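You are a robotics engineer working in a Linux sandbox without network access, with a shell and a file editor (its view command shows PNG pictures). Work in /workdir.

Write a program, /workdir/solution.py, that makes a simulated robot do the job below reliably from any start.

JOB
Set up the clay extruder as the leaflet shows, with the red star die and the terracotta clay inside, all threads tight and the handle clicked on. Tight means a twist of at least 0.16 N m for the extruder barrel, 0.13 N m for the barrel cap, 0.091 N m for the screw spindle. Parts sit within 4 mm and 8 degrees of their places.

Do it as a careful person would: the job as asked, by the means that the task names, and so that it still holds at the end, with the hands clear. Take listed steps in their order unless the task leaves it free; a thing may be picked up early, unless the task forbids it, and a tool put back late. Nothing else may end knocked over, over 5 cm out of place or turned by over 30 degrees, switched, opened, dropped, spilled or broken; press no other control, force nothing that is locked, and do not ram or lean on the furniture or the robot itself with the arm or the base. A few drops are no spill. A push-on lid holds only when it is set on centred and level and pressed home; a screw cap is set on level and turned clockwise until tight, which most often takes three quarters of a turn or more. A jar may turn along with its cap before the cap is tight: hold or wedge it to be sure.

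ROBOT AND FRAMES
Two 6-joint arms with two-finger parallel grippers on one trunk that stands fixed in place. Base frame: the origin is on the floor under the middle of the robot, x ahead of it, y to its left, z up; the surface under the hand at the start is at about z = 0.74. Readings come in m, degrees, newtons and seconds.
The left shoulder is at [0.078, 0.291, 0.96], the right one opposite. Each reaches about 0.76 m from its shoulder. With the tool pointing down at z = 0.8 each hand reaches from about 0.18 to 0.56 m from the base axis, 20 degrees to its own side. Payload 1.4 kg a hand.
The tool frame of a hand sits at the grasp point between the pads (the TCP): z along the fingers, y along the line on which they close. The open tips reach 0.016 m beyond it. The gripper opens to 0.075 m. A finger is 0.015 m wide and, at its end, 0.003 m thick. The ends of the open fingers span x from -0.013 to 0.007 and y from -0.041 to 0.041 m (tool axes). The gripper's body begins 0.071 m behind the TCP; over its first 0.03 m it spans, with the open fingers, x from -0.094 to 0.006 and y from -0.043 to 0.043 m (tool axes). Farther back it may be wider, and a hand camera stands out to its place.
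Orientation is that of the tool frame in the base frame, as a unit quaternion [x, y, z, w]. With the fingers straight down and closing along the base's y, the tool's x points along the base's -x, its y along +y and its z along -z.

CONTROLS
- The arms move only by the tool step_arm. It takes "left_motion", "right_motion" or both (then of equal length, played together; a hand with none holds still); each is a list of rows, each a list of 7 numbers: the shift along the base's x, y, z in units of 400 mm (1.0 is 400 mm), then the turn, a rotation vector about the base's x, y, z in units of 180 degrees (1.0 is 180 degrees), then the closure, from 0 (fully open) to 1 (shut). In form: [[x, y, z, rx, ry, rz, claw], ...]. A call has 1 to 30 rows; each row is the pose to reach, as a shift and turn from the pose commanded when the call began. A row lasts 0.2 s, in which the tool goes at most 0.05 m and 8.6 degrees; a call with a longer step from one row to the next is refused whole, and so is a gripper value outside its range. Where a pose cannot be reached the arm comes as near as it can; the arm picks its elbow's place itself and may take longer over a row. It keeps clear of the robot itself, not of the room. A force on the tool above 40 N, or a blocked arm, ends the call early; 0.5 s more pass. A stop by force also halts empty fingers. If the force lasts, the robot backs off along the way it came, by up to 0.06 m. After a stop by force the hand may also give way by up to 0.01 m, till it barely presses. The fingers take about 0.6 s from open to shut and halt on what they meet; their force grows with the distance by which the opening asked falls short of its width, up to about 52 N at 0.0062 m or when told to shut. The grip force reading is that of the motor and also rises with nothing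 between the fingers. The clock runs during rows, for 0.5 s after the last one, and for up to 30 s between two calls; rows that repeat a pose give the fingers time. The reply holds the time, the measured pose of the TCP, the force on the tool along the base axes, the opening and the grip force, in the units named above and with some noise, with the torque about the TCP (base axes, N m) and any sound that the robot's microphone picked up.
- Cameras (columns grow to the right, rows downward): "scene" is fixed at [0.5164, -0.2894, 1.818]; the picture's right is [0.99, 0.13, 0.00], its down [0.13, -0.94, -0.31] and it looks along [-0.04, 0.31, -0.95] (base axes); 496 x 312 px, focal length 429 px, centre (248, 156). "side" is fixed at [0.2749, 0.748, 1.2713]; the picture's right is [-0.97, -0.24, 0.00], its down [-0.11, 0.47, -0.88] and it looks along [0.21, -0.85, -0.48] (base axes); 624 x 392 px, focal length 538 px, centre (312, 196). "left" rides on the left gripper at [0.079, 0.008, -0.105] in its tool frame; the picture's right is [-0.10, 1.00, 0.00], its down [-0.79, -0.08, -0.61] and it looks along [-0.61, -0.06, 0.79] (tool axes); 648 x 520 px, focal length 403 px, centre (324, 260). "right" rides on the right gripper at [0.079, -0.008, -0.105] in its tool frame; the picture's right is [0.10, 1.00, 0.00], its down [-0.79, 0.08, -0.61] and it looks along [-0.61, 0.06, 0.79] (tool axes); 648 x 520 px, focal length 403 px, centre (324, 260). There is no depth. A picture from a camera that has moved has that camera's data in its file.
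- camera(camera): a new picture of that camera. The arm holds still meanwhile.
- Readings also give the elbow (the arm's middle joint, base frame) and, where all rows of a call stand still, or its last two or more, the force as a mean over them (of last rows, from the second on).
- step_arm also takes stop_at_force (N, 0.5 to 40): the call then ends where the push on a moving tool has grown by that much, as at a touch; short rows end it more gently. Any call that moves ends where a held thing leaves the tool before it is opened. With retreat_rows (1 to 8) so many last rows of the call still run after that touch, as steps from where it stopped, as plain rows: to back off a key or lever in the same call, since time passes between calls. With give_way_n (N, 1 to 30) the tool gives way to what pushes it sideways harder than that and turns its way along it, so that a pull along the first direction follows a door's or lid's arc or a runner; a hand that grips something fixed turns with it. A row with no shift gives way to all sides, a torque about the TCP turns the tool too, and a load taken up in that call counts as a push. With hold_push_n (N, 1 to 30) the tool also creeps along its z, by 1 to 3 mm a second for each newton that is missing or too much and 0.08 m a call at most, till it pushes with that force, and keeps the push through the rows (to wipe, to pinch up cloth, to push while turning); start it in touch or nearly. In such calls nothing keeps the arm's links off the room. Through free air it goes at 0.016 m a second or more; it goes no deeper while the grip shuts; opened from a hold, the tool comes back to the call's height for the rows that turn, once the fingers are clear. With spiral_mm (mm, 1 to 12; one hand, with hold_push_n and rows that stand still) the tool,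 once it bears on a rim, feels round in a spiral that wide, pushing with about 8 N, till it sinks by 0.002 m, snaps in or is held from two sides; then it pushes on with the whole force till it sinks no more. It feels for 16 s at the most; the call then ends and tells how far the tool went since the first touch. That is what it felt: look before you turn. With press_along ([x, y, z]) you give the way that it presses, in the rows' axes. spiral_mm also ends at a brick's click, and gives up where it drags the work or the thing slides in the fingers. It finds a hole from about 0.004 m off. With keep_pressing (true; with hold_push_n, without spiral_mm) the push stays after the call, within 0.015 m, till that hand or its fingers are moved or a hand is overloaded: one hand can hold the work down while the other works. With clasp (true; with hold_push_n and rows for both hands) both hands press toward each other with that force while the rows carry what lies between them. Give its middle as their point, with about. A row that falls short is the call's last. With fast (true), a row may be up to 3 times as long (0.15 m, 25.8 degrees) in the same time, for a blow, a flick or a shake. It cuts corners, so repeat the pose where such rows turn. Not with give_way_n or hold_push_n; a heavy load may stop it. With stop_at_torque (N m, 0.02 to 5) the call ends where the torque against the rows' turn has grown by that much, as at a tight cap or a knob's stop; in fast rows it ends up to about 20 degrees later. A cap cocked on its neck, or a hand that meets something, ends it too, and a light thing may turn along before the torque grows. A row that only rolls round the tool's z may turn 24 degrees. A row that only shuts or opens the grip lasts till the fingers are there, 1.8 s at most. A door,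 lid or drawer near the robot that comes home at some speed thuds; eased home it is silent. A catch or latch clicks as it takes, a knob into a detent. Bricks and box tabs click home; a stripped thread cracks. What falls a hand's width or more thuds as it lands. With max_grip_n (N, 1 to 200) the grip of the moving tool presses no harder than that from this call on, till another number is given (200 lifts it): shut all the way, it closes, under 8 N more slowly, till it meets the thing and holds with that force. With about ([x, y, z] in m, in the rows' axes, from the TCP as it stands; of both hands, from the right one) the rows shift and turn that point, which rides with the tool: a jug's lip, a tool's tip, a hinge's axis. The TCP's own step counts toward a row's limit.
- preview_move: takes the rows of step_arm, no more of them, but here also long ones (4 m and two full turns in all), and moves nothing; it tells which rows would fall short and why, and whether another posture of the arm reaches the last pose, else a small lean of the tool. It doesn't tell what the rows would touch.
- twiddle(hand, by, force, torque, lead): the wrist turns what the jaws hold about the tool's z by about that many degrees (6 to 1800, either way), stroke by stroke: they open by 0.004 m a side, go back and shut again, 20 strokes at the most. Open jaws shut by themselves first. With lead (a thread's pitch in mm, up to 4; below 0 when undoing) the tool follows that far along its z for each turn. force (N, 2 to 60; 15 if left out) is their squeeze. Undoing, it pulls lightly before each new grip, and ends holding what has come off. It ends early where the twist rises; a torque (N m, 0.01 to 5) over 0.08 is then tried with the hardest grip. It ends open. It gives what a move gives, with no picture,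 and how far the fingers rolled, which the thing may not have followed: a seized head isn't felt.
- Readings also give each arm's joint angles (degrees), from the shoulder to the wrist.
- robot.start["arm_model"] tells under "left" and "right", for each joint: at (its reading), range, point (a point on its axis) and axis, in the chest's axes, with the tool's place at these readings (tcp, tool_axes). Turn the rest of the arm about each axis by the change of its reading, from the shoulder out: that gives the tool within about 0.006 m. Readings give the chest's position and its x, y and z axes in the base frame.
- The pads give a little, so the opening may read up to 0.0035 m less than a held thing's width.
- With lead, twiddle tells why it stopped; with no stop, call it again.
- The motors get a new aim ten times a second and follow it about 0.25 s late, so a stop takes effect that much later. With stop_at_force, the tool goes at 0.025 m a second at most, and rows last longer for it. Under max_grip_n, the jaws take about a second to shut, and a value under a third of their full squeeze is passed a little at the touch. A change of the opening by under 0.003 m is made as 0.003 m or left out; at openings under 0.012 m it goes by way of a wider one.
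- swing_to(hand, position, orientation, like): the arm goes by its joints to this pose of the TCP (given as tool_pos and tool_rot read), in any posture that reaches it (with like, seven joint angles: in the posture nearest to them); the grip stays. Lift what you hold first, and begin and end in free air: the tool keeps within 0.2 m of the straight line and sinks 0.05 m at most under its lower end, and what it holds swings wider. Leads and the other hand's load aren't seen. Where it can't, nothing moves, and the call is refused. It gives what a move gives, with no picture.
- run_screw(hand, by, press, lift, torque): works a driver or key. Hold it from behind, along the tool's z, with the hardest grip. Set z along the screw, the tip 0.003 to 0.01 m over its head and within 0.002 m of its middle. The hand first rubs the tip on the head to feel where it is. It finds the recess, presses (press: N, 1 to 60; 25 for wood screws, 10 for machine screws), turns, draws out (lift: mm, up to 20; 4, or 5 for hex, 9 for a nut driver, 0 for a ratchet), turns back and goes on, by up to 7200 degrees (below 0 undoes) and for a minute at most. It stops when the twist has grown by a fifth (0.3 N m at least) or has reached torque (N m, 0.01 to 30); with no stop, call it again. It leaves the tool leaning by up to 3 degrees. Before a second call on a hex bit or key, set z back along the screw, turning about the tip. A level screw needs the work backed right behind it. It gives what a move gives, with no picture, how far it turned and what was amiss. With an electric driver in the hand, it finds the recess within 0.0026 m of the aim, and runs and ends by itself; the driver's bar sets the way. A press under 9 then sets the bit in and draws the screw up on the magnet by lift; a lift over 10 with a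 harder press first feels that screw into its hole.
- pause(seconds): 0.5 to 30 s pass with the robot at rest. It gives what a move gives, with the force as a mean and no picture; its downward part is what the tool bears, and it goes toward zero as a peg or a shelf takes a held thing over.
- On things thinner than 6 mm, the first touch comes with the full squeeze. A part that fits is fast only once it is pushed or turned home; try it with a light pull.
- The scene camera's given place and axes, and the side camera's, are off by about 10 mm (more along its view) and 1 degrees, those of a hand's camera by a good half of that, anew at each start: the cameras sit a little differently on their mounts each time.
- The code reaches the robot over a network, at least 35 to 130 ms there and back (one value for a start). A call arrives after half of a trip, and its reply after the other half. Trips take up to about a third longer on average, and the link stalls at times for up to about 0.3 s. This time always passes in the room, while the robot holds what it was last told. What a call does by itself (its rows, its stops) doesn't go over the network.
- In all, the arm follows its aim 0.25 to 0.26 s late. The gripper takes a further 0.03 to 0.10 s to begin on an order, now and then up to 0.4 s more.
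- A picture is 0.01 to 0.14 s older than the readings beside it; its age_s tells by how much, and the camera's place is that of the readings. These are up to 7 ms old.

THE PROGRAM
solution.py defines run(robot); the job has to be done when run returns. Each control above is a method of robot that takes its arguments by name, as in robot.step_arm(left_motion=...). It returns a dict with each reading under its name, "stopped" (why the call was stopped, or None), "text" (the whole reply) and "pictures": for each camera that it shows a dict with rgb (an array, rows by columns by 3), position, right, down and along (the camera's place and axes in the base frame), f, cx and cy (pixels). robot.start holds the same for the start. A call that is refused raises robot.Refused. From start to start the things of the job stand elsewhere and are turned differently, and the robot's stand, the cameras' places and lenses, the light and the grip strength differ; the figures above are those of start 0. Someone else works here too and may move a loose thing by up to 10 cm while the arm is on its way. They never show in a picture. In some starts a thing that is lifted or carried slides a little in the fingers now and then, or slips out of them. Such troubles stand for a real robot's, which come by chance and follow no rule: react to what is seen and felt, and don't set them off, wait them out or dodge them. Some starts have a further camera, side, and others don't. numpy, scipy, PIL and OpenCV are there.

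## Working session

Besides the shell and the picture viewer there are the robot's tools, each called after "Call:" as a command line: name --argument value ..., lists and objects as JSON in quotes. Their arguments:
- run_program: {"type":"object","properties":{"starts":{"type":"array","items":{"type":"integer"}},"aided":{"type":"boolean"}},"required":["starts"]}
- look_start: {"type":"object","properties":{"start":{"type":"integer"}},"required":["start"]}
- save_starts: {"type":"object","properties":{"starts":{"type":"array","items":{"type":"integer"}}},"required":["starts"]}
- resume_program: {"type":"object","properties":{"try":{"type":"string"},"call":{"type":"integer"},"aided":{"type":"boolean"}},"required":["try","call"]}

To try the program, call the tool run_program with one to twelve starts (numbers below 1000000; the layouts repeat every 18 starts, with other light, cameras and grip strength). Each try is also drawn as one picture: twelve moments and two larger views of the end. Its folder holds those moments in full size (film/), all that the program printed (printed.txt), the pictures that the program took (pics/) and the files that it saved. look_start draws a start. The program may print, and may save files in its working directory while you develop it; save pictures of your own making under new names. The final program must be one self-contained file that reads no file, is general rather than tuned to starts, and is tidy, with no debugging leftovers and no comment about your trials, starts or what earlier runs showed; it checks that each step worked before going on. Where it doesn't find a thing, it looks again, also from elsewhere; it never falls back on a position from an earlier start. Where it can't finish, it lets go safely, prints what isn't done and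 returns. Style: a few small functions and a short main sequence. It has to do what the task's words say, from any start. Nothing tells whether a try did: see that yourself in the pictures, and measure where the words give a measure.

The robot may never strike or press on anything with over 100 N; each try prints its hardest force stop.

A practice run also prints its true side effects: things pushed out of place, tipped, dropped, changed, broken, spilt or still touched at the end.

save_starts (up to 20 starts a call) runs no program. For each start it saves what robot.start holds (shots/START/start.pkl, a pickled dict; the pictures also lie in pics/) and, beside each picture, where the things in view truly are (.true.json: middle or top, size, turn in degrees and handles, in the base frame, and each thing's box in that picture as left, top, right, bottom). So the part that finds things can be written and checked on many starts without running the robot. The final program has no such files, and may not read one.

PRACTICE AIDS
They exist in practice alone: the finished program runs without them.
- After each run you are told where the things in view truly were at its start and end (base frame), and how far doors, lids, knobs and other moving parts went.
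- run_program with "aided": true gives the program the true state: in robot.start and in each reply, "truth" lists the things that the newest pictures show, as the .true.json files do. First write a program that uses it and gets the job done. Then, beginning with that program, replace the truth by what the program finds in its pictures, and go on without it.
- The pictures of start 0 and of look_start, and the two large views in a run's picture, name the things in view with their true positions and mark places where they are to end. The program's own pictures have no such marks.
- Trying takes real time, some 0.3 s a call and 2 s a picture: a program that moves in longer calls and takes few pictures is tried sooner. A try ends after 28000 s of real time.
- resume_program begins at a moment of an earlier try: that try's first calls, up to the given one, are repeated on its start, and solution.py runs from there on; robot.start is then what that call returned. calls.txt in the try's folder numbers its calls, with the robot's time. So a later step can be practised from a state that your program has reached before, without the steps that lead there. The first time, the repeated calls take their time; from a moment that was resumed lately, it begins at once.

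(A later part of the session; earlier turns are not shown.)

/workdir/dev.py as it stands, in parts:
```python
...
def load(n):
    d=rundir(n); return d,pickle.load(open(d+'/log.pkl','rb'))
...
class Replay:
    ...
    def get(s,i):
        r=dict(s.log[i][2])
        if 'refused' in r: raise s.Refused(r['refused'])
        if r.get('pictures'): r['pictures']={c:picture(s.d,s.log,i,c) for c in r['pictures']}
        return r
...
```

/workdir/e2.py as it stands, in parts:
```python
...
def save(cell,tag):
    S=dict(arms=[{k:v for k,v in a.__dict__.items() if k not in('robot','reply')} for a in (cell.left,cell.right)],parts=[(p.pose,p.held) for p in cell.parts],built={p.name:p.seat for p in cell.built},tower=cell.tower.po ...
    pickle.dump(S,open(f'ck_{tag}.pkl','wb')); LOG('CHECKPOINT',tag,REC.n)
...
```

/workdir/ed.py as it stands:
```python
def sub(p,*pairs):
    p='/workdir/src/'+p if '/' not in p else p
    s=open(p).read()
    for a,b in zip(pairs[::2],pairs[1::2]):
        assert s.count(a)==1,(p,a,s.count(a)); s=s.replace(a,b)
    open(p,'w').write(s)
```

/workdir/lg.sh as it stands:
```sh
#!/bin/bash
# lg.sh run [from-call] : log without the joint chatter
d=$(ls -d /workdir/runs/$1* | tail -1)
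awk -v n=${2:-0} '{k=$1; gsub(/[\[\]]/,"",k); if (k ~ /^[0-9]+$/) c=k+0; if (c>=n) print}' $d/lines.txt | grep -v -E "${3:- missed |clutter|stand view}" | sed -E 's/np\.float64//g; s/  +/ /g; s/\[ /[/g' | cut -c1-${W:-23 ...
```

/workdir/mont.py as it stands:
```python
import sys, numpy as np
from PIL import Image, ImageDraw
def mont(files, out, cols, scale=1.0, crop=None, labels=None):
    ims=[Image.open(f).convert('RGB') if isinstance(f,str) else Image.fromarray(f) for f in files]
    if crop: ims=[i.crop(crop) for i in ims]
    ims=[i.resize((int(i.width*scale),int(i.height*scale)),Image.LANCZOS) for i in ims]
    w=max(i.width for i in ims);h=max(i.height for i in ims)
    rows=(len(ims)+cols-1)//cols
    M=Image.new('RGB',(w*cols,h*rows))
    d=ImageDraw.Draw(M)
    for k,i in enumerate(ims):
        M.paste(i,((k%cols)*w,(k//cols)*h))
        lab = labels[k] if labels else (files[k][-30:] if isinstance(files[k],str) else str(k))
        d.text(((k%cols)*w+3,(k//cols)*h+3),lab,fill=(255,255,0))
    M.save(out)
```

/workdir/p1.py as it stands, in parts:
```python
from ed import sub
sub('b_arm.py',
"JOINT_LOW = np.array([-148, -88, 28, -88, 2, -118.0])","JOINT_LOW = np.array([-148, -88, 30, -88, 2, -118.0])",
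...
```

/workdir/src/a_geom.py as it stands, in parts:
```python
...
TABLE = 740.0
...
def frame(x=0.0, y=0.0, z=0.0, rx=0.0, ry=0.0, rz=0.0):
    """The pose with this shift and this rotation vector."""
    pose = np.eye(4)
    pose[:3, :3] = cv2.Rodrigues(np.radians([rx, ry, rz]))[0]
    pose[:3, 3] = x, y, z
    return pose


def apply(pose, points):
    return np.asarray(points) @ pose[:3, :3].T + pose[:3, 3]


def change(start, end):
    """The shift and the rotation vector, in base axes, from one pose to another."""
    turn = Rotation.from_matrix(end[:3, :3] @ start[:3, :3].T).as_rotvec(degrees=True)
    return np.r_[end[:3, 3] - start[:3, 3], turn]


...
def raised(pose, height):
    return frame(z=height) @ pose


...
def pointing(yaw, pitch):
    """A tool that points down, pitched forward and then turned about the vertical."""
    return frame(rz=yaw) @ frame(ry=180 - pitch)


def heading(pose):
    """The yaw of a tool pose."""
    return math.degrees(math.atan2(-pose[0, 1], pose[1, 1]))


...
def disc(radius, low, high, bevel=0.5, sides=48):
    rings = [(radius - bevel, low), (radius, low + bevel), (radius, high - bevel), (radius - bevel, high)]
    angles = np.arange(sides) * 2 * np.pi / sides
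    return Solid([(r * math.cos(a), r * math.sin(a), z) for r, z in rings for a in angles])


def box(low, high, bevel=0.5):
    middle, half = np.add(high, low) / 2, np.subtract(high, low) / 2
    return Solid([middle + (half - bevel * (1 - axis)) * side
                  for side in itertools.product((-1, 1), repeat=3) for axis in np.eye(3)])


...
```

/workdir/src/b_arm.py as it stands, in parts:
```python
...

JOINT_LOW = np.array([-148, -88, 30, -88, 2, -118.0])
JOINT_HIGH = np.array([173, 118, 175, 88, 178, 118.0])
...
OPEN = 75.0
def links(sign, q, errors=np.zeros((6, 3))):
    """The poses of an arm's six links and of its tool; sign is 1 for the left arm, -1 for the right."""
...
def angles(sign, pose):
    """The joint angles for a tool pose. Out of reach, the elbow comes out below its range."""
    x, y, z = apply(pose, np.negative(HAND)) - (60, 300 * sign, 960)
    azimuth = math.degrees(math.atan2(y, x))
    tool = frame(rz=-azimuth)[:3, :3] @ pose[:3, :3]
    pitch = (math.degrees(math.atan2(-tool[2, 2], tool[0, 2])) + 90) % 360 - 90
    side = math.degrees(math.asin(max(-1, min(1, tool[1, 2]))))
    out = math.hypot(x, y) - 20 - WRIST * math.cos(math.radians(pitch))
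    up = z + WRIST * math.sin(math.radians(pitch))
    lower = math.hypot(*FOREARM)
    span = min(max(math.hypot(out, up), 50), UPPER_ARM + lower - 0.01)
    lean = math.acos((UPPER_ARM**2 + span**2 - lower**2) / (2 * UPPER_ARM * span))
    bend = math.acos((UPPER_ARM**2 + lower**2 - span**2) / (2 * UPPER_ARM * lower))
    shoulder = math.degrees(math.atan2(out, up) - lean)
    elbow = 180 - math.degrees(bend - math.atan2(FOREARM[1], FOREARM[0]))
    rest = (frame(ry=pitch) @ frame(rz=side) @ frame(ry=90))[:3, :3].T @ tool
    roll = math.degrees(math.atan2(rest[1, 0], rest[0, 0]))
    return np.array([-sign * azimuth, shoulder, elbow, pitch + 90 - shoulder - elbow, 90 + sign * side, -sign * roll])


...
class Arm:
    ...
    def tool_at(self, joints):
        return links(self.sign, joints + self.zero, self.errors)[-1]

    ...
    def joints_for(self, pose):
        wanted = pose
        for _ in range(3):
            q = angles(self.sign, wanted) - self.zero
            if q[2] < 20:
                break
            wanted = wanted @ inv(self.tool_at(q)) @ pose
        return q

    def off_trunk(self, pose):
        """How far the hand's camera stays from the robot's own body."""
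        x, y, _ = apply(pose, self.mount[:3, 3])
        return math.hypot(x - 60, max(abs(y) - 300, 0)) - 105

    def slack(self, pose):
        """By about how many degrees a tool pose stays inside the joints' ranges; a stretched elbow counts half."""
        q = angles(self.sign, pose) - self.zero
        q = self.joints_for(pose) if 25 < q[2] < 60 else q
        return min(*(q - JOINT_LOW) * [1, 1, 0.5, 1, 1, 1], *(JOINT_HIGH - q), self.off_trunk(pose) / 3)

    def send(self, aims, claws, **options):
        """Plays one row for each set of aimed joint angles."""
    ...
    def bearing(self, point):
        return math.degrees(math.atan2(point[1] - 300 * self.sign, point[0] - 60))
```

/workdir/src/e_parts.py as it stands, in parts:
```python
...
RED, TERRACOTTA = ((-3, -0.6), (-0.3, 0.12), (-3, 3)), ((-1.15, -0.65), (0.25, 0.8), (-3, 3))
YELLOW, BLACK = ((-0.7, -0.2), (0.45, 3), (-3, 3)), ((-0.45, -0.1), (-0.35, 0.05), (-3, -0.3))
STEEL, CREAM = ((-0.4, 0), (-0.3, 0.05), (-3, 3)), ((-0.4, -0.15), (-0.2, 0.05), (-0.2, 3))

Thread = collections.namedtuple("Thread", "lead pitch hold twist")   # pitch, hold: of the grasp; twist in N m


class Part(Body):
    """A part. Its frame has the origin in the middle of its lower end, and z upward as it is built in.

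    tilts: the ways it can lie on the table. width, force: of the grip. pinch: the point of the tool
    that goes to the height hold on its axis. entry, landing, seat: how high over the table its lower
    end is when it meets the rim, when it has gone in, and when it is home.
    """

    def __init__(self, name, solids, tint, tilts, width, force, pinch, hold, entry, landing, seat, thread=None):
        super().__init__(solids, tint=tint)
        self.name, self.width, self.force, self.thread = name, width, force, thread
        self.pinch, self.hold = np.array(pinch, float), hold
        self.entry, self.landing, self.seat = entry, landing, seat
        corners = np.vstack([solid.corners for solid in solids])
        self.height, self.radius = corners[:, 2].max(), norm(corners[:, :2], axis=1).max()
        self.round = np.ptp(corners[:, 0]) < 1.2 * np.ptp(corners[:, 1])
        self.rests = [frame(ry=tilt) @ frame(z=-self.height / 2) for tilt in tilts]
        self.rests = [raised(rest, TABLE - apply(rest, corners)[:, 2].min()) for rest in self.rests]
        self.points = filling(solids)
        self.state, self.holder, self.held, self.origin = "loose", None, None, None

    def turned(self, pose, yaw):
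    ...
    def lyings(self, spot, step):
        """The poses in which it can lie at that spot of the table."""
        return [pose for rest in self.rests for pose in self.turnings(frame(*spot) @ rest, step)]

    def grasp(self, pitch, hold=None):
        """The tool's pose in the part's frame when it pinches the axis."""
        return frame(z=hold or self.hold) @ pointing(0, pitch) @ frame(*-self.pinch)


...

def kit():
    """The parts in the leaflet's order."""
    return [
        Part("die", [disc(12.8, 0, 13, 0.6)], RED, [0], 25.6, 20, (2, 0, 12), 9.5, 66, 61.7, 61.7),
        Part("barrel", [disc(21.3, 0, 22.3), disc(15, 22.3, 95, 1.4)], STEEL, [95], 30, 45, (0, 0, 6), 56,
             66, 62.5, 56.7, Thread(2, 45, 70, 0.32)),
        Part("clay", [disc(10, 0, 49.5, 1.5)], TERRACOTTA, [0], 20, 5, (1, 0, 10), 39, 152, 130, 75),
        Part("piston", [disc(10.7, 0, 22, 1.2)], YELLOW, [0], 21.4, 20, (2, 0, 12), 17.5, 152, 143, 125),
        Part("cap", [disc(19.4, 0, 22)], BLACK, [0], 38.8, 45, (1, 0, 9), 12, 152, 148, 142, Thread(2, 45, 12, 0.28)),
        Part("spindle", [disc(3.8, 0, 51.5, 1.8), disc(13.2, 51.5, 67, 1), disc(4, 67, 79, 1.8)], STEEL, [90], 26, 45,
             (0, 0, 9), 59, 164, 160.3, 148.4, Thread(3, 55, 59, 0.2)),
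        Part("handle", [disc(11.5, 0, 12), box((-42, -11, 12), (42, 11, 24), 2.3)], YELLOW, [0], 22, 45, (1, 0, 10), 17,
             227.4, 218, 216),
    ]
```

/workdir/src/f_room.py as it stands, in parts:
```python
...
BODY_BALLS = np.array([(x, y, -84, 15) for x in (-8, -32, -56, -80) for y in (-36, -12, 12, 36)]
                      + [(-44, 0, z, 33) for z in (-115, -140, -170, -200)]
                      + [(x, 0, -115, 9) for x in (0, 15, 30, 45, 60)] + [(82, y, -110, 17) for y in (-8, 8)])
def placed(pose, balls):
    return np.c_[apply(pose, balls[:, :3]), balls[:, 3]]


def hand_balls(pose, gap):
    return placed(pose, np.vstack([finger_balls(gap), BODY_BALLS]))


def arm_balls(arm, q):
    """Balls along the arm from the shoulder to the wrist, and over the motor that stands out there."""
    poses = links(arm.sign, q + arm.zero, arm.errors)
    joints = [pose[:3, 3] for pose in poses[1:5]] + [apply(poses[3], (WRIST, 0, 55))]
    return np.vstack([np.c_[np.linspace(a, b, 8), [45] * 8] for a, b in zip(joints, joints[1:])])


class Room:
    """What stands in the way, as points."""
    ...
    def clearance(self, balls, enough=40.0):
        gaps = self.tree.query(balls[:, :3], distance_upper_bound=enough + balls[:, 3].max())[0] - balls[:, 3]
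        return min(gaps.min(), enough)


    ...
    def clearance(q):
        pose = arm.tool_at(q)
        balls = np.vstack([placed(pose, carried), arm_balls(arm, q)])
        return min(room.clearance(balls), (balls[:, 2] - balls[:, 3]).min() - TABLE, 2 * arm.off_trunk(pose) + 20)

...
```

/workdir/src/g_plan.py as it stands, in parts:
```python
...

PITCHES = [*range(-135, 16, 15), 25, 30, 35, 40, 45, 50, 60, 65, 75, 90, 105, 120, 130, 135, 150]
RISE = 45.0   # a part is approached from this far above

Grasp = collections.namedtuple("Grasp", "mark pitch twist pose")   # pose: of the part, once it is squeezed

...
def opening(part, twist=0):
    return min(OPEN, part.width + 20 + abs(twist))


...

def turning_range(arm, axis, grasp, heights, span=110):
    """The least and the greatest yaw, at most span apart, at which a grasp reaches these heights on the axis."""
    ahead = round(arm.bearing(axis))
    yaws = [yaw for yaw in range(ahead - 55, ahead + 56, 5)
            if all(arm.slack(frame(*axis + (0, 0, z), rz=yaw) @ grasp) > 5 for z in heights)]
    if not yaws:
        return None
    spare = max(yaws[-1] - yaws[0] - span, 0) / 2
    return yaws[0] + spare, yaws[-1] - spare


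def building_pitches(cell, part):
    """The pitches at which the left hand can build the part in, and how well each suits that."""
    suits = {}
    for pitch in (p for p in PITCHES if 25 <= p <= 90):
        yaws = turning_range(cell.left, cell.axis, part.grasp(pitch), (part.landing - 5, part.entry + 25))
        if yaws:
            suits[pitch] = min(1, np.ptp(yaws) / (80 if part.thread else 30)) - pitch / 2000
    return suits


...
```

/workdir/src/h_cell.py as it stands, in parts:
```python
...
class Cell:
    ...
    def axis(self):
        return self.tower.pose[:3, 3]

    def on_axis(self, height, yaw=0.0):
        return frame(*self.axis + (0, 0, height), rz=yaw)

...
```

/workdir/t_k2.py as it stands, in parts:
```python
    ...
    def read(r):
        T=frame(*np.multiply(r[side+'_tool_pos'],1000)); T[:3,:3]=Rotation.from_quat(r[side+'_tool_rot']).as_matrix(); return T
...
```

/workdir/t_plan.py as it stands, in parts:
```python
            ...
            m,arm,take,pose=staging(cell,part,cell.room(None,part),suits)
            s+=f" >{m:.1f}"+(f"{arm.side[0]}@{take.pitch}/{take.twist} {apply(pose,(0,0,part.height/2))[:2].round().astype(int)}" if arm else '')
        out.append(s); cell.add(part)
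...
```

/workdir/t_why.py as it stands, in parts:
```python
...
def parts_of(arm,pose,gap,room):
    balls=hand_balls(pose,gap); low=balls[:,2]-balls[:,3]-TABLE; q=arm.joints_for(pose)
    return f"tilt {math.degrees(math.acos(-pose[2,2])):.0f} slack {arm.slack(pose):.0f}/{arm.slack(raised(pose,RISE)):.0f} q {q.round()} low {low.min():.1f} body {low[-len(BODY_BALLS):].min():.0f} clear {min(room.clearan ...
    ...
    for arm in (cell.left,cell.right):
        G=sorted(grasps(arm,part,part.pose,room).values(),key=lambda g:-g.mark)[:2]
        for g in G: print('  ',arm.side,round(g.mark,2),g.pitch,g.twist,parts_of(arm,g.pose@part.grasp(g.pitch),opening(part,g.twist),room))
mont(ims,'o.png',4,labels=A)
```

```bash
cd /workdir && cat > p2.py <<'E'
from ed import sub
sub('b_arm.py',"JOINT_LOW = np.array([-148, -88, 30, -88, 2, -118.0])","JOINT_LOW = np.array([-148, -88, 2, -88, 2, -118.0])",
'''        """By about how many degrees a tool pose stays inside the joints' ranges; a stretched elbow counts half."""
        q = angles(self.sign, pose) - self.zero
        q = self.joints_for(pose) if 25 < q[2] < 60 else q
        return min(*(q - JOINT_LOW) * [1, 1, 0.5, 1, 1, 1], *(JOINT_HIGH - q), self.off_trunk(pose) / 3)
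''','''        """By about how many degrees a tool pose stays off the joints' ends, a stretched elbow and the trunk."""
        q = angles(self.sign, pose) - self.zero
        q = self.joints_for(pose) if 15 < q[2] + self.zero[2] < 60 else q
        return min(*q - JOINT_LOW, *JOINT_HIGH - q, 0.3 * (q[2] + min(self.zero[2], 0) - 19), self.off_trunk(pose) / 3)
''',
'''        wanted = pose
        for _ in range(3):
            q = angles(self.sign, wanted) - self.zero
            if q[2] < 20:
                break
            wanted = wanted @ inv(self.tool_at(q)) @ pose
        return q
''','''        q = angles(self.sign, pose)
        for _ in range(2):
            q = angles(self.sign, pose @ inv(links(self.sign, q, self.errors)[-1]) @ links(self.sign, q)[-1])
        return q - self.zero
''',
"Out of reach, the elbow comes out below its range.","Out of reach, the elbow comes out stretched.")

sub('e_parts.py',
'''Thread = collections.namedtuple("Thread", "lead pitch hold twist")   # pitch, hold: of the grasp; twist in N m
''','''Hold = collections.namedtuple("Hold", "x z width twist")   # twist: by how much a squeeze there can turn the part
Thread = collections.namedtuple("Thread", "lead pitch hold twist")   # pitch, hold: of the grasp; twist: tight, in N m
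''',
'''    tilts: the ways it can lie on the table. width, force: of the grip. pinch: the point of the tool
    that goes to the height hold on its axis. entry, landing, seat: how high over the table its lower
    end is when it meets the rim, when it has gone in, and when it is home.
''','''    tilts: the ways it can lie on the table. holds: where it can be gripped, the first for building.
    pinch: the point of the tool that goes there. force: of the grip. entry, landing, seat: how high over
    the table its lower end is when it meets the rim, when it has gone in, and when it is home.
''',
'''tilts, width, force, pinch, hold, entry, landing, seat, thread=None):''','''tilts, holds, pinch, force, heights, thread=None):''',
'''        self.name, self.width, self.force, self.thread = name, width, force, thread
        self.pinch, self.hold = np.array(pinch, float), hold
        self.entry, self.landing, self.seat = entry, landing, seat
''','''        self.name, self.holds, self.pinch, self.force, self.thread = name, holds, np.array(pinch, float), force, thread
        self.entry, self.landing, self.seat = heights
''',
'''        self.state, self.holder, self.held, self.origin = "loose", None, None, None
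''','''        self.state, self.holder, self.held, self.width, self.origin = "loose", None, None, holds[0].width, None
''',
'''        """The tool's pose in the part's frame when it pinches the axis."""
        return frame(z=hold or self.hold) @ pointing(0, pitch) @ frame(*-self.pinch)
''','''        """The tool's pose in the part's frame when it grips there."""
        hold = hold or self.holds[0]
        return frame(hold.x, 0, hold.z) @ pointing(0, pitch) @ frame(*-self.pinch)
''')
s=open('/workdir/src/e_parts.py').read()
s=s[:s.index('def kit():')]+'''def kit():
    """The parts in the leaflet's order."""
    return [
        Part("die", [disc(12.8, 0, 13, 0.6)], RED, [0], [Hold(0, 9.5, 25.6, 0)], (2, 0, 12), 20, (66, 61.7, 61.7)),
        Part("barrel", [disc(21.3, 0, 22.3), disc(15, 22.3, 95, 1.4)], STEEL, [95],
             [Hold(0, z, 30, 35) for z in (56, 78)], (0, 0, 6), 45, (66, 62.5, 56.7), Thread(2, 45, Hold(0, 70, 30, 0), 0.16)),
        Part("clay", [disc(10, 0, 49.5, 1.5)], TERRACOTTA, [0], [Hold(0, 39, 20, 20)], (1, 0, 10), 5, (152, 130, 75)),
        Part("piston", [disc(10.7, 0, 22, 1.2)], YELLOW, [0], [Hold(0, 17.5, 21.4, 0)], (2, 0, 12), 20, (152, 143, 125)),
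        Part("cap", [disc(19.4, 0, 22)], BLACK, [0], [Hold(0, 12, 38.8, 0)], (1, 0, 9), 45, (152, 148, 142),
             Thread(2, 45, None, 0.13)),
        Part("spindle", [disc(3.8, 0, 51.5, 1.8), disc(13.2, 51.5, 67, 1), disc(4, 67, 79, 1.8)], STEEL, [90],
             [Hold(0, 59, 26, 20), Hold(0, 33, 7.6, 50), Hold(0, 15, 7.6, 50)], (0, 0, 9), 45, (164, 160.3, 148.4),
             Thread(3, 55, None, 0.091)),
        Part("handle", [disc(11.5, 0, 12), box((-42, -11, 12), (42, 11, 24), 2.3)], YELLOW, [0],
             [Hold(x, 17, 22, 50) for x in (0, -22)], (1, 0, 10), 45, (227.4, 218, 216)),
    ]
'''
open('/workdir/src/e_parts.py','w').write(s)

s=open('/workdir/src/g_plan.py').read()
s=s[:s.index('Grasp = coll')]+'''Grasp = collections.namedtuple("Grasp", "mark pitch hold gap pose")   # pose: of the part, once it is squeezed
NO_GRASP = Grasp(0, 0, None, 0, None)


def rating(arm, pose, gap, room):
    """How good a tool pose at the table is: above 0 it can be used, and 1 is ample."""
    marks = [(arm.slack(pose) - 1) / 10]
    if min(marks) > 0:
        balls = hand_balls(pose, gap)
        low = balls[:, 2] - balls[:, 3] - TABLE
        marks += [(low.min() - 2) * 5, (low[-len(BODY_BALLS):].min() - 4) / 12]
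    if min(marks) > 0:
        marks += [(min(room.clearance(balls + (0, 0, up, 0)) for up in (0, 15, 30)) - 2) / 12]
    if min(marks) > 0:
        marks += [(room.clearance(arm_balls(arm, arm.joints_for(pose))) - 5) / 20, (arm.slack(raised(pose, RISE)) - 1) / 10]
    return min(1.0, *marks)


def grips(part):
    """The (pitch, hold) pairs at which the fingers close on nothing but the hold."""
    own = Room([part.points])
    return [(pitch, hold) for hold in part.holds for pitch in PITCHES
            if own.clearance(hand_balls(part.grasp(pitch, hold), hold.width + 6)) > 1]


def grasps(arm, part, pose, room, choices, plain=False):
    """The best grasp for each (pitch, hold) of the part at that pose; plain leaves out the slanted ones."""
    free = part.round and abs(pose[2, 2]) > 0.7
    spins = range(0, 360, 30 if plain else 10) if free else (0, 180) if plain or not part.round else range(0, 360, 15)
    own, best = Room([apply(pose, part.points)]), {}
    for (pitch, hold), twist in itertools.product(choices, (0,) if free or plain else (0, -20, 20, -35, 35, -50, 50)):
        gap = min(OPEN, (hold.width + 20 * abs(math.sin(math.radians(twist)))) / math.cos(math.radians(twist)) + 17)
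        hand = part.grasp(pitch, hold)
        for spin in spins if abs(twist) <= hold.twist else ():
            spun = pose @ frame(rz=spin)
            if (spun @ hand)[2, 2] > -0.55:
                continue
            middle = apply(spun, (hold.x, 0, hold.z))
            turned = frame(*middle, rz=twist) @ frame(*-middle) @ spun
            tool = turned @ hand
            askew = abs((heading(tool) - arm.bearing(middle) + 180) % 360 - 180)
            worth = (1 - abs(twist) / 70) * (1 - abs(tool[2, 1])) * (1 - askew / 2000) * (1 if hold is part.holds[0] else 0.7)
            so_far = best.get((pitch, hold), NO_GRASP).mark
            mark = worth > so_far and worth * rating(arm, tool, gap, room)
            if mark > so_far and twist:
                swing = room.clearance(np.c_[apply(turned, part.points[::5]), [2] * len(part.points[::5])])
                mark *= min(1, swing / 8, own.clearance(hand_balls(tool, gap)) / 5)
            if mark > so_far:
                best[pitch, hold] = Grasp(mark, pitch, hold, gap, turned)
    return best


'''+s[s.index('def turning_range'):s.index('def building_pitches')]+'''def building_grips(cell, part):
    """The (pitch, hold) pairs with which the left hand can build the part in, and how well each suits that."""
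    suits, room = {}, cell.room(without=part)
    for pitch, hold in grips(part):
        hand = part.grasp(pitch, hold)
        yaws = hold is part.holds[0] and 25 <= pitch <= 90 and turning_range(cell.left, cell.axis, hand, part.travel)
        if yaws:
            body = placed(cell.on_axis(part.landing, np.mean(yaws)) @ hand, BODY_BALLS)
            clear = min(room.clearance(body), (body[:, 2] - body[:, 3]).min() - TABLE)
            suits[pitch, hold] = min(1, np.ptp(yaws) / (80 if part.thread else 30), clear / 12) - pitch / 2000
    return {grip: suit for grip, suit in suits.items() if suit > 0}


def building_grasp(cell, part, pose, room, suits, plain=False):
    options = grasps(cell.left, part, pose, room, suits, plain).items()
    return max([grasp._replace(mark=grasp.mark * suits[grip]) for grip, grasp in options], key=lambda grasp: grasp.mark,
               default=NO_GRASP)


def staging(cell, part, room, suits):
    """How to lay the part where the left hand can take it well: (mark, arm, grasp, new pose)."""
    takes = {arm: grasps(arm, part, part.pose, room, grips(part)) for arm in (cell.left, cell.right)}
    spots = [(x, y) for x in range(320, 541, 40) for y in range(-120, 441, 40)]
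    reach = max(part.radius, part.height / 2)
    spare = {spot: room.clearance(np.array([[*spot, TABLE + 10, reach]]), 60) for spot in spots}
    spots.sort(key=lambda spot: norm(np.subtract(spot, (370, part.middle[1] / 2 + 30))) / 6 - spare[spot])
    ideal = max((grasp.mark for take in takes.values() for grasp in take.values()), default=0)
    best = (0, None, None, None)
    for spot in [spot for spot in spots if spare[spot] > 20][:14]:
        for pose in part.lyings(spot, 30) if best[0] < 0.85 * ideal else ():
            then = building_grasp(cell, part, pose, room, suits, True).mark
            for arm, take in takes.items():
                choices = [grip for grip in take if take[grip].mark * then > best[0] / 0.95]
                for grip, put in grasps(arm, part, pose, room, choices, True).items():
                    mark = take[grip].mark * min(put.mark / (1 if put.hold is part.holds[0] else 0.7), then)
                    if mark > best[0]:
                        best = (mark, arm, take[grip], put.pose)
    return best


'''
open('/workdir/src/g_plan.py','w').write(s)
sub('e_parts.py','''        self.entry, self.landing, self.seat = heights
''','''        self.entry, self.landing, self.seat = heights
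        self.travel = (self.landing - 5, self.entry + 25)
''')
sub('/workdir/t_plan.py','building_pitches','building_grips','''{take.pitch}/{take.twist} ''','''{take.pitch}/h{part.holds.index(take.hold)}/g{take.gap:.0f} ''')
E
python3 p2.py && (OMP_NUM_THREADS=1 python3 t_plan.py 0 1 2 3 4 5 6 7 8 > /tmp/a.txt 2>&1 & OMP_NUM_THREADS=1 python3 t_plan.py 9 10 11 12 13 14 15 16 17 > /tmp/b.txt 2>&1; wait); cat /tmp/a.txt /tmp/b.txt; python3 -c "
from dev import *
for p in kit(): print(p.name,[(h.z,[g[0] for g in grips(p) if g[1] is h]) for h in p.holds])"
```

```text
0 die 1.0@25 | bar 0.0@0 >0.9l@-75/h0/g47 [320 280] | cla 1.0@30 | pis 1.0@45 | cap 0.0@0 >1.0r@30/h0/g56 [360 -80] | spi 0.0@0 >0.9r@105/h0/g43 [360 -40] | han 1.0@30 21 s
1 die 1.0@45 | bar 0.1@75 >0.9l@-105/h0/g47 [360 200] | cla 1.0@45 | pis 1.0@30 | cap 1.0@40 | spi 0.0@0 >0.6r@135/h1/g25 [360 -80] | han 0.7@40 19 s
2 die 1.0@25 | bar 0.0@0 >0.7l@130/h0/g56 [320 200] | cla 1.0@25 | pis 0.7@50 | cap 0.0@0 >0.6r@45/h0/g56 [360   0] | spi 0.7@90 | han 1.0@25 11 s
3 die 1.0@25 | bar 0.0@0 >0.9l@-105/h0/g47 [320 120] | cla 1.0@35 | pis 0.0@0 >1.0r@50/h0/g38 [360  40] | cap 1.0@45 | spi 0.6@90 | han 0.9@25 13 s
4 die 1.0@25 | bar 0.7@90 | cla 1.0@35 | pis 1.0@25 | cap 1.0@35 | spi 0.0@0 >0.0r@-45/h2/g32 [360   0] | han 0.7@45 14 s
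5 die 1.0@25 | bar 0.0@75 >0.6l@-75/h1/g47 [320 320] | cla 1.0@25 | pis 1.0@25 | cap 1.0@25 | spi 0.9@60 | han 0.9@50 11 s
6 die 1.0@25 | bar 0.3@90 >0.5l@120/h0/g47 [320  40] | cla 1.0@50 | pis 0.3@50 >0.5r@50/h0/g38 [360  40] | cap 1.0@25 | spi 0.8@90 | han 1.0@25 15 s
7 die 1.0@25 | bar 0.9@60 | cla 0.6@50 >0.6l@50/h0/g37 [360  80] | pis 1.0@25 | cap 1.0@35 | spi 0.0@0 >0.9l@-45/h0/g43 [360 120] | han 0.0@0 >1.0r@45/h0/g39 [360   0] 17 s
8 die 1.0@30 | bar 0.9@60 | cla 1.0@25 | pis 1.0@25 | cap 1.0@25 | spi 0.0@0 >0.8l@120/h0/g43 [360 120] | han 1.0@35 13 s
9 die 1.0@25 | bar 0.0@0 >0.9l@130/h0/g47 [360 200] | cla 1.0@30 | pis 1.0@45 | cap 1.0@30 | spi 0.0@0 >0.3l@135/h2/g40 [360 120] | han 1.0@35 19 s
10 die 1.0@25 | bar 0.0@0 >0.9l@130/h0/g47 [360 280] | cla 1.0@45 | pis 1.0@25 | cap 0.3@45 >0.5r@45/h0/g56 [400   0] | spi 0.9@50 | han 1.0@25 13 s
11 die 1.0@25 | bar 0.0@0 >0.7l@120/h0/g47 [320 320] | cla 1.0@25 | pis 1.0@25 | cap 1.0@25 | spi 0.2@45 >0.9l@-75/h0/g43 [360 120] | han 0.9@45 18 s
12 die 1.0@25 | bar 0.7@90 | cla 1.0@25 | pis 1.0@25 | cap 1.0@25 | spi 0.0@0 >0.3l@135/h2/g40 [360 120] | han 0.5@50 >0.5l@45/h1/g48 [360   0] 15 s
13 die 1.0@25 | bar 0.9@60 | cla 1.0@40 | pis 1.0@25 | cap 0.0@50 >1.0r@35/h0/g56 [360   0] | spi 0.0@90 >0.9l@-60/h0/g43 [360   0] | han 0.3@50 >0.3l@50/h1/g48 [360  80] 15 s
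14 die 1.0@25 | bar 0.5@90 >0.6l@-90/h0/g47 [360 240] | cla 1.0@25 | pis 0.1@50 >1.0r@50/h0/g38 [360 -40] | cap 1.0@25 | spi 0.0@0 >0.9r@90/h0/g43 [360 -40] | han 1.0@25 16 s
15 die 1.0@25 | bar 0.9@75 | cla 1.0@30 | pis 1.0@30 | cap 1.0@25 | spi 0.0@0 >0.9l@-90/h0/g43 [360 200] | han 0.0@0 >0.6r@50/h0/g48 [360   0] 9 s
16 die 1.0@25 | bar 0.9@90 | cla 1.0@25 | pis 0.0@0 >1.0r@30/h0/g38 [400 -80] | cap 0.0@0 >0.9r@45/h0/g56 [400 -80] | spi 0.6@90 | han 0.9@30 8 s
17 die 1.0@25 | bar 0.0@0 >0.9l@130/h0/g47 [360 400] | cla 1.0@25 | pis 1.0@25 | cap 1.0@25 | spi 0.0@0 >0.6l@-45/h0/g52 [360  80] | han 1.0@35 14 s
die [(9.5, [-135, -120, -105, -90, -75, -60, -45, -30, -15, 0, 15, 25, 30, 35, 40, 45, 50, 60, 65, 75, 90, 105, 120, 130, 135, 150])]
barrel [(56, [-105, -90, -75, -60, -45, -30, -15, 0, 15, 25, 30, 35, 40, 45, 50, 60, 65, 75, 90, 105, 120, 130, 135, 150]), (78, [-105, -90, -75, -60, -45, -30, -15, 0, 15, 25, 30, 35, 40, 45, 50, 60, 65, 75, 90, 105, 120, 130, 135, 150])]
clay [(39, [-135, -120, -105, -90, -75, -60, -45, -30, -15, 0, 15, 25, 30, 35, 40, 45, 50, 60, 65, 75, 90, 105, 120, 130, 135, 150])]
piston [(17.5, [-135, -120, -105, -90, -75, -60, -45, -30, -15, 0, 15, 25, 30, 35, 40, 45, 50, 60, 65, 75, 90, 105, 120, 130, 135, 150])]
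cap [(12, [-135, -120, -105, -90, -75, -60, -45, -30, -15, 0, 15, 25, 30, 35, 40, 45, 50, 60, 65, 75, 90, 105, 120, 130, 135, 150])]
spindle [(59, [-135, -120, -105, -90, -75, -60, -45, -30, -15, 0, 15, 25, 30, 35, 40, 45, 50, 60, 65, 75, 90, 105, 120, 130, 135, 150]), (33, [-135, -120, -105, -90, -75, -60, 105, 120, 130, 135, 150]), (15, [-135, -120, -105, -90, -75, -60, -45, -30, 75, 90, 105, 120, 130, 135, 150])]
handle [(17, [-135, -120, -105, -90, -75, -60, -45, -30, -15, 0, 15, 25, 30, 35, 40, 45, 50, 60, 65, 75, 90, 105, 120, 130, 135, 150]), (17, [-135, -120, -105, -90, -75, -60, -45, -30, -15, 0, 15, 25, 30, 35, 40, 45, 50, 60, 65, 75, 90, 105, 120, 130, 135, 150])]
```

```bash
cd /workdir && python3 - <<'E'
import json,glob
T={}
for f in glob.glob('shots/4/pics/*.true.json'):
    for t in json.load(open(f))['things']: T[t['name']]=t
for k,t in T.items(): print(k,t['centre'],t['size'],t['yaw'])
from mont import mont
from PIL import Image
im=Image.open('shots/4/pics/000_scene.png'); im.resize((im.width*2,im.height*2),Image.LANCZOS).save('o.png')
E
```

```text
star die [0.4, 0.062, 0.746] [0.026, 0.025, 0.013] -131.0
terracotta clay roll [0.634, 0.176, 0.765] [0.02, 0.02, 0.05] 84.0
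brass piston [0.469, 0.174, 0.751] [0.022, 0.021, 0.022] 15.0
extruder barrel [0.555, 0.219, 0.759] [0.043, 0.043, 0.095] 63.0
barrel cap [0.373, -0.211, 0.751] [0.039, 0.039, 0.022] 73.0
screw spindle [0.609, -0.045, 0.753] [0.027, 0.027, 0.079] -29.0
tee handle [0.497, -0.151, 0.752] [0.084, 0.023, 0.024] -179.0
spindle block [0.55, -0.075, 0.755] [0.05, 0.05, 0.03] -90.0
strap die [0.475, 0.29, 0.746] [0.026, 0.025, 0.013] -70.0
extruder stand [0.512, 0.05, 0.773] [0.13, 0.105, 0.066] -90.0
square die [0.475, 0.23, 0.746] [0.026, 0.025, 0.013] -70.0
stamper channel [0.48, -0.541, 0.762] [0.154, 0.033, 0.044] -86.0
letter e block [0.555, -0.51, 0.754] [0.02, 0.024, 0.028] -90.0
```

View /workdir/o.png

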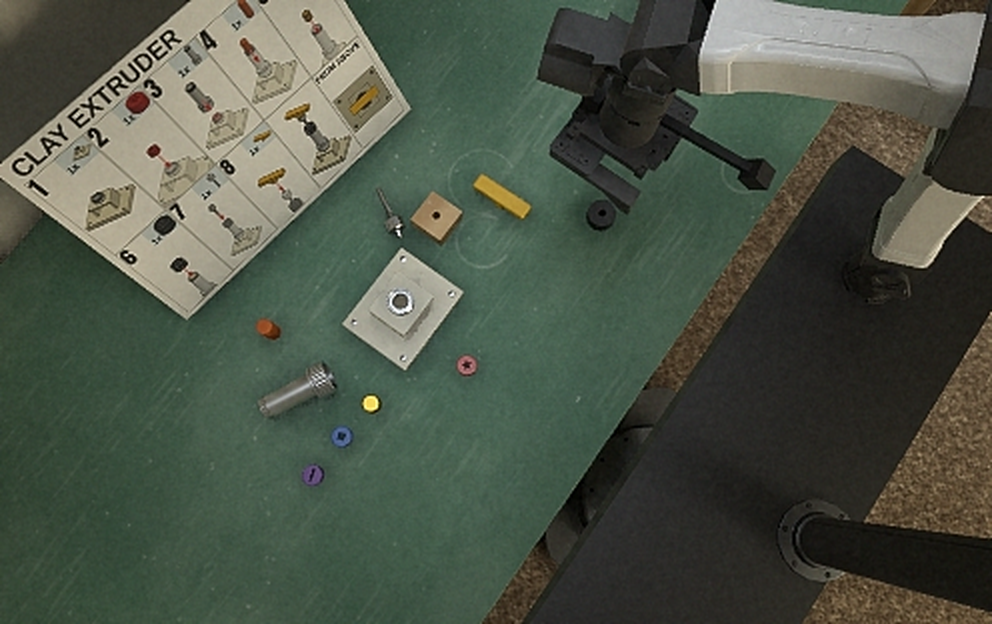

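```bash
cd /workdir && grep -h -E -A40 "PICK [a-z]+ (left|right) [0-9.]+ -?[0-9]+ -?[1-9]" runs/*/lines.txt | grep -E "PICK|  gap|fit (barrel|spindle|handle)|TRUTH" | cut -c1-170 | head -50; W=200 ./lg.sh 027_start112 380 | grep -E "PICK|SETBACK|TRUTH" | head
```

```text
[86] PICK barrel left 0.6 130 -20 t 159.8
[89]    TRUTH barrel [629. 367. 759.] 42.0 95 model [632.6 367.7 759.4]
[94]   gap 28.8
[96]   fit barrel [0.37, 0.69, 0.26, 0.1, 0.46, 0.27, 0.13, 0.36] [-1.3 -1.1 -2.1  0.5 -0.5  0.3]
[96]    TRUTH barrel [622. 368. 791.] 74.0 96 model [625.6 368.8 790.3]
[98]   fit barrel [0.66, 0.65, 0.45, 0.23, 0.25, 0.24, 0.2, 0.16] [ 0.3 -0.3  0.6  0.1 -0.  -0.5]
[104]    TRUTH barrel [307. 158. 759.] -9.0 95 model [310.3 159.1 758.8]
[104] PICK barrel left 0.94 60 0 t 207.9
[106]    TRUTH barrel [307. 158. 759.] -9.0 95 model [310.4 157.4 758.4]
[116] PICK barrel left 0.11 -90 -35 t 214.5
[118]    TRUTH barrel [415. 431. 759.] 103.0 95 model [419.2 425.8 758.7]
[122]   gap 28.5
[124]   fit barrel [0.85] [ 2.5 -2.7 -1.5 -0.5 -0.3  0.5]
[124]    TRUTH barrel [412. 423. 799.] 51.0 95 model [416.2 417.7 797.9]
[126]   fit barrel [0.79, 0.4, 0.69, 0.5, 0.52, 0.5, 0.42, 0.56] [-0.1  0.1  0.6  0.4 -0.1 -0. ]
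[132]    TRUTH barrel [297. 326. 759.] 168.0 95 model [297.7 319.9 758.2]
[132] PICK barrel left 0.91 60 0 t 270.6
[389] SETBACK there is no way to take the spindle
[409] SETBACK there is no way to take the spindle
[429] SETBACK there is no way to take the spindle
[449] SETBACK there is no way to take the spindle
[469] SETBACK there is no way to take the spindle
[489] SETBACK there is no way to take the spindle
[509] SETBACK there is no way to take the spindle
```

```bash
cd /workdir && python3 - <<'E'
from ed import sub
sub('g_plan.py',"PITCHES = [*range(-135, 16, 15), 25, 30, 35, 40, 45, 50, 60, 65, 75, 90, 105, 120, 130, 135, 150]","PITCHES = sorted({*range(-135, 136, 15), *range(25, 56, 5), -130, -55, -50, -40, 130, 140})",
"mark *= min(1, swing / 8, own","mark *= min(1, max(swing / 8, 0.3), own")
s=open('t_why.py').read()
s=s.replace("grasps(arm,part,part.pose,room).values()","grasps(arm,part,part.pose,room,grips(part)).values()").replace("[:2]\n","[:4]\n").replace("g.pitch,g.twist,parts_of(arm,g.pose@part.grasp(g.pitch),opening(part,g.twist),room)","g.pitch,g.hold.z,round(g.gap),'turn',change(part.pose@frame(rz=0),g.pose)[3:].round(),parts_of(arm,g.pose@part.grasp(g.pitch,g.hold),g.gap,room)")
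open('t_why.py','w').write(s)
E
OMP_NUM_THREADS=1 python3 t_why.py 4:spindle 9:spindle 12:spindle 13:handle
```

```text
4:spindle [609. -45. 753.] -29
   right 0.12 -50 33 32 turn [-0. -0. 20.] tilt 40 slack 11/10 q [ 29.  68.  54.  24. 113.  31.] low 4.7 body 34 clear 12.0 arm 25
   right 0.1 -45 15 40 turn [-0. -0. 35.] tilt 45 slack 14/14 q [ 26.  64.  67.   6. 104.  14.] low 4.6 body 22 clear 19.9 arm 40
   right 0.1 -50 15 40 turn [-0. -0. 35.] tilt 40 slack 12/11 q [ 26.  67.  57.  17. 102.  15.] low 4.7 body 34 clear 22.5 arm 40
   right 0.09 -55 33 32 turn [-0. -0. 20.] tilt 35 slack 7/5 q [ 28.  73.  42.  36. 110.  32.] low 4.9 body 46 clear 14.7 arm 34
9:spindle [687. 167. 753.] 103
   left 0.28 135 15 40 turn [  91. -155.    0.] tilt 45 slack 10/9 q [  5.  71.  52.  19.  65. -28.] low 4.6 body 22 clear 24.2 arm 40
   left 0.23 140 15 32 turn [  70. -166.    0.] tilt 50 slack 6/6 q [  2.  77.  40.  28.  51. -42.] low 4.6 body 10 clear 40.0 arm 40
   left 0.17 140 33 32 turn [  70. -166.    0.] tilt 50 slack 5/5 q [  4.  79.  37.  29.  52. -41.] low 4.6 body 10 clear 38.0 arm 40
   left 0.15 130 15 53 turn [ 111. -142.    0.] tilt 40 slack 9/9 q [  8.  71.  50.  21.  78. -15.] low 4.7 body 34 clear 28.8 arm 40
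12:spindle [639. 141. 753.] 87
   left 0.34 135 15 40 turn [  45. -174.    0.] tilt 45 slack 12/12 q [  6.  66.  60.  22.  56. -42.] low 4.6 body 22 clear 37.0 arm 40
   left 0.33 140 59 52 turn [  22. -179.    0.] tilt 50 slack 7/7 q [  8.  75.  43.  35.  46. -54.] low 4.6 body 10 clear 31.6 arm 40
   left 0.27 130 15 40 turn [  45. -174.    0.] tilt 40 slack 10/9 q [  7.  69.  52.  31.  60. -43.] low 4.7 body 34 clear 39.8 arm 40
   left 0.27 -130 15 32 turn [ 0. -0. 20.] tilt 40 slack 7/7 q [ -1.  80.  41.  45.  52. 111.] low 4.4 body 18 clear 17.2 arm 40
13:handle [701. 127. 752.] -66
   left 0.36 50 17 48 turn [ 0.  0. 20.] tilt 50 slack 9/8 q [  8.  73.  48.  15.  62. -27.] low 10.0 body 15 clear 24.2 arm 31
   left 0.3 50 17 48 turn [ 0.  0. 20.] tilt 50 slack 6/5 q [ 10.  78.  39.  20.  63. -25.] low 10.0 body 15 clear 19.6 arm 17
   left 0.11 45 17 48 turn [ 0.  0. 20.] tilt 45 slack 5/3 q [  9.  79.  34.  29.  65. -28.] low 10.1 body 28 clear 30.5 arm 29
   left 0.03 40 17 58 turn [ 0.  0. 35.] tilt 40 slack 4/2 q [ 11.  79.  32.  31.  77. -15.] low 10.1 body 40 clear 24.9 arm 13
```

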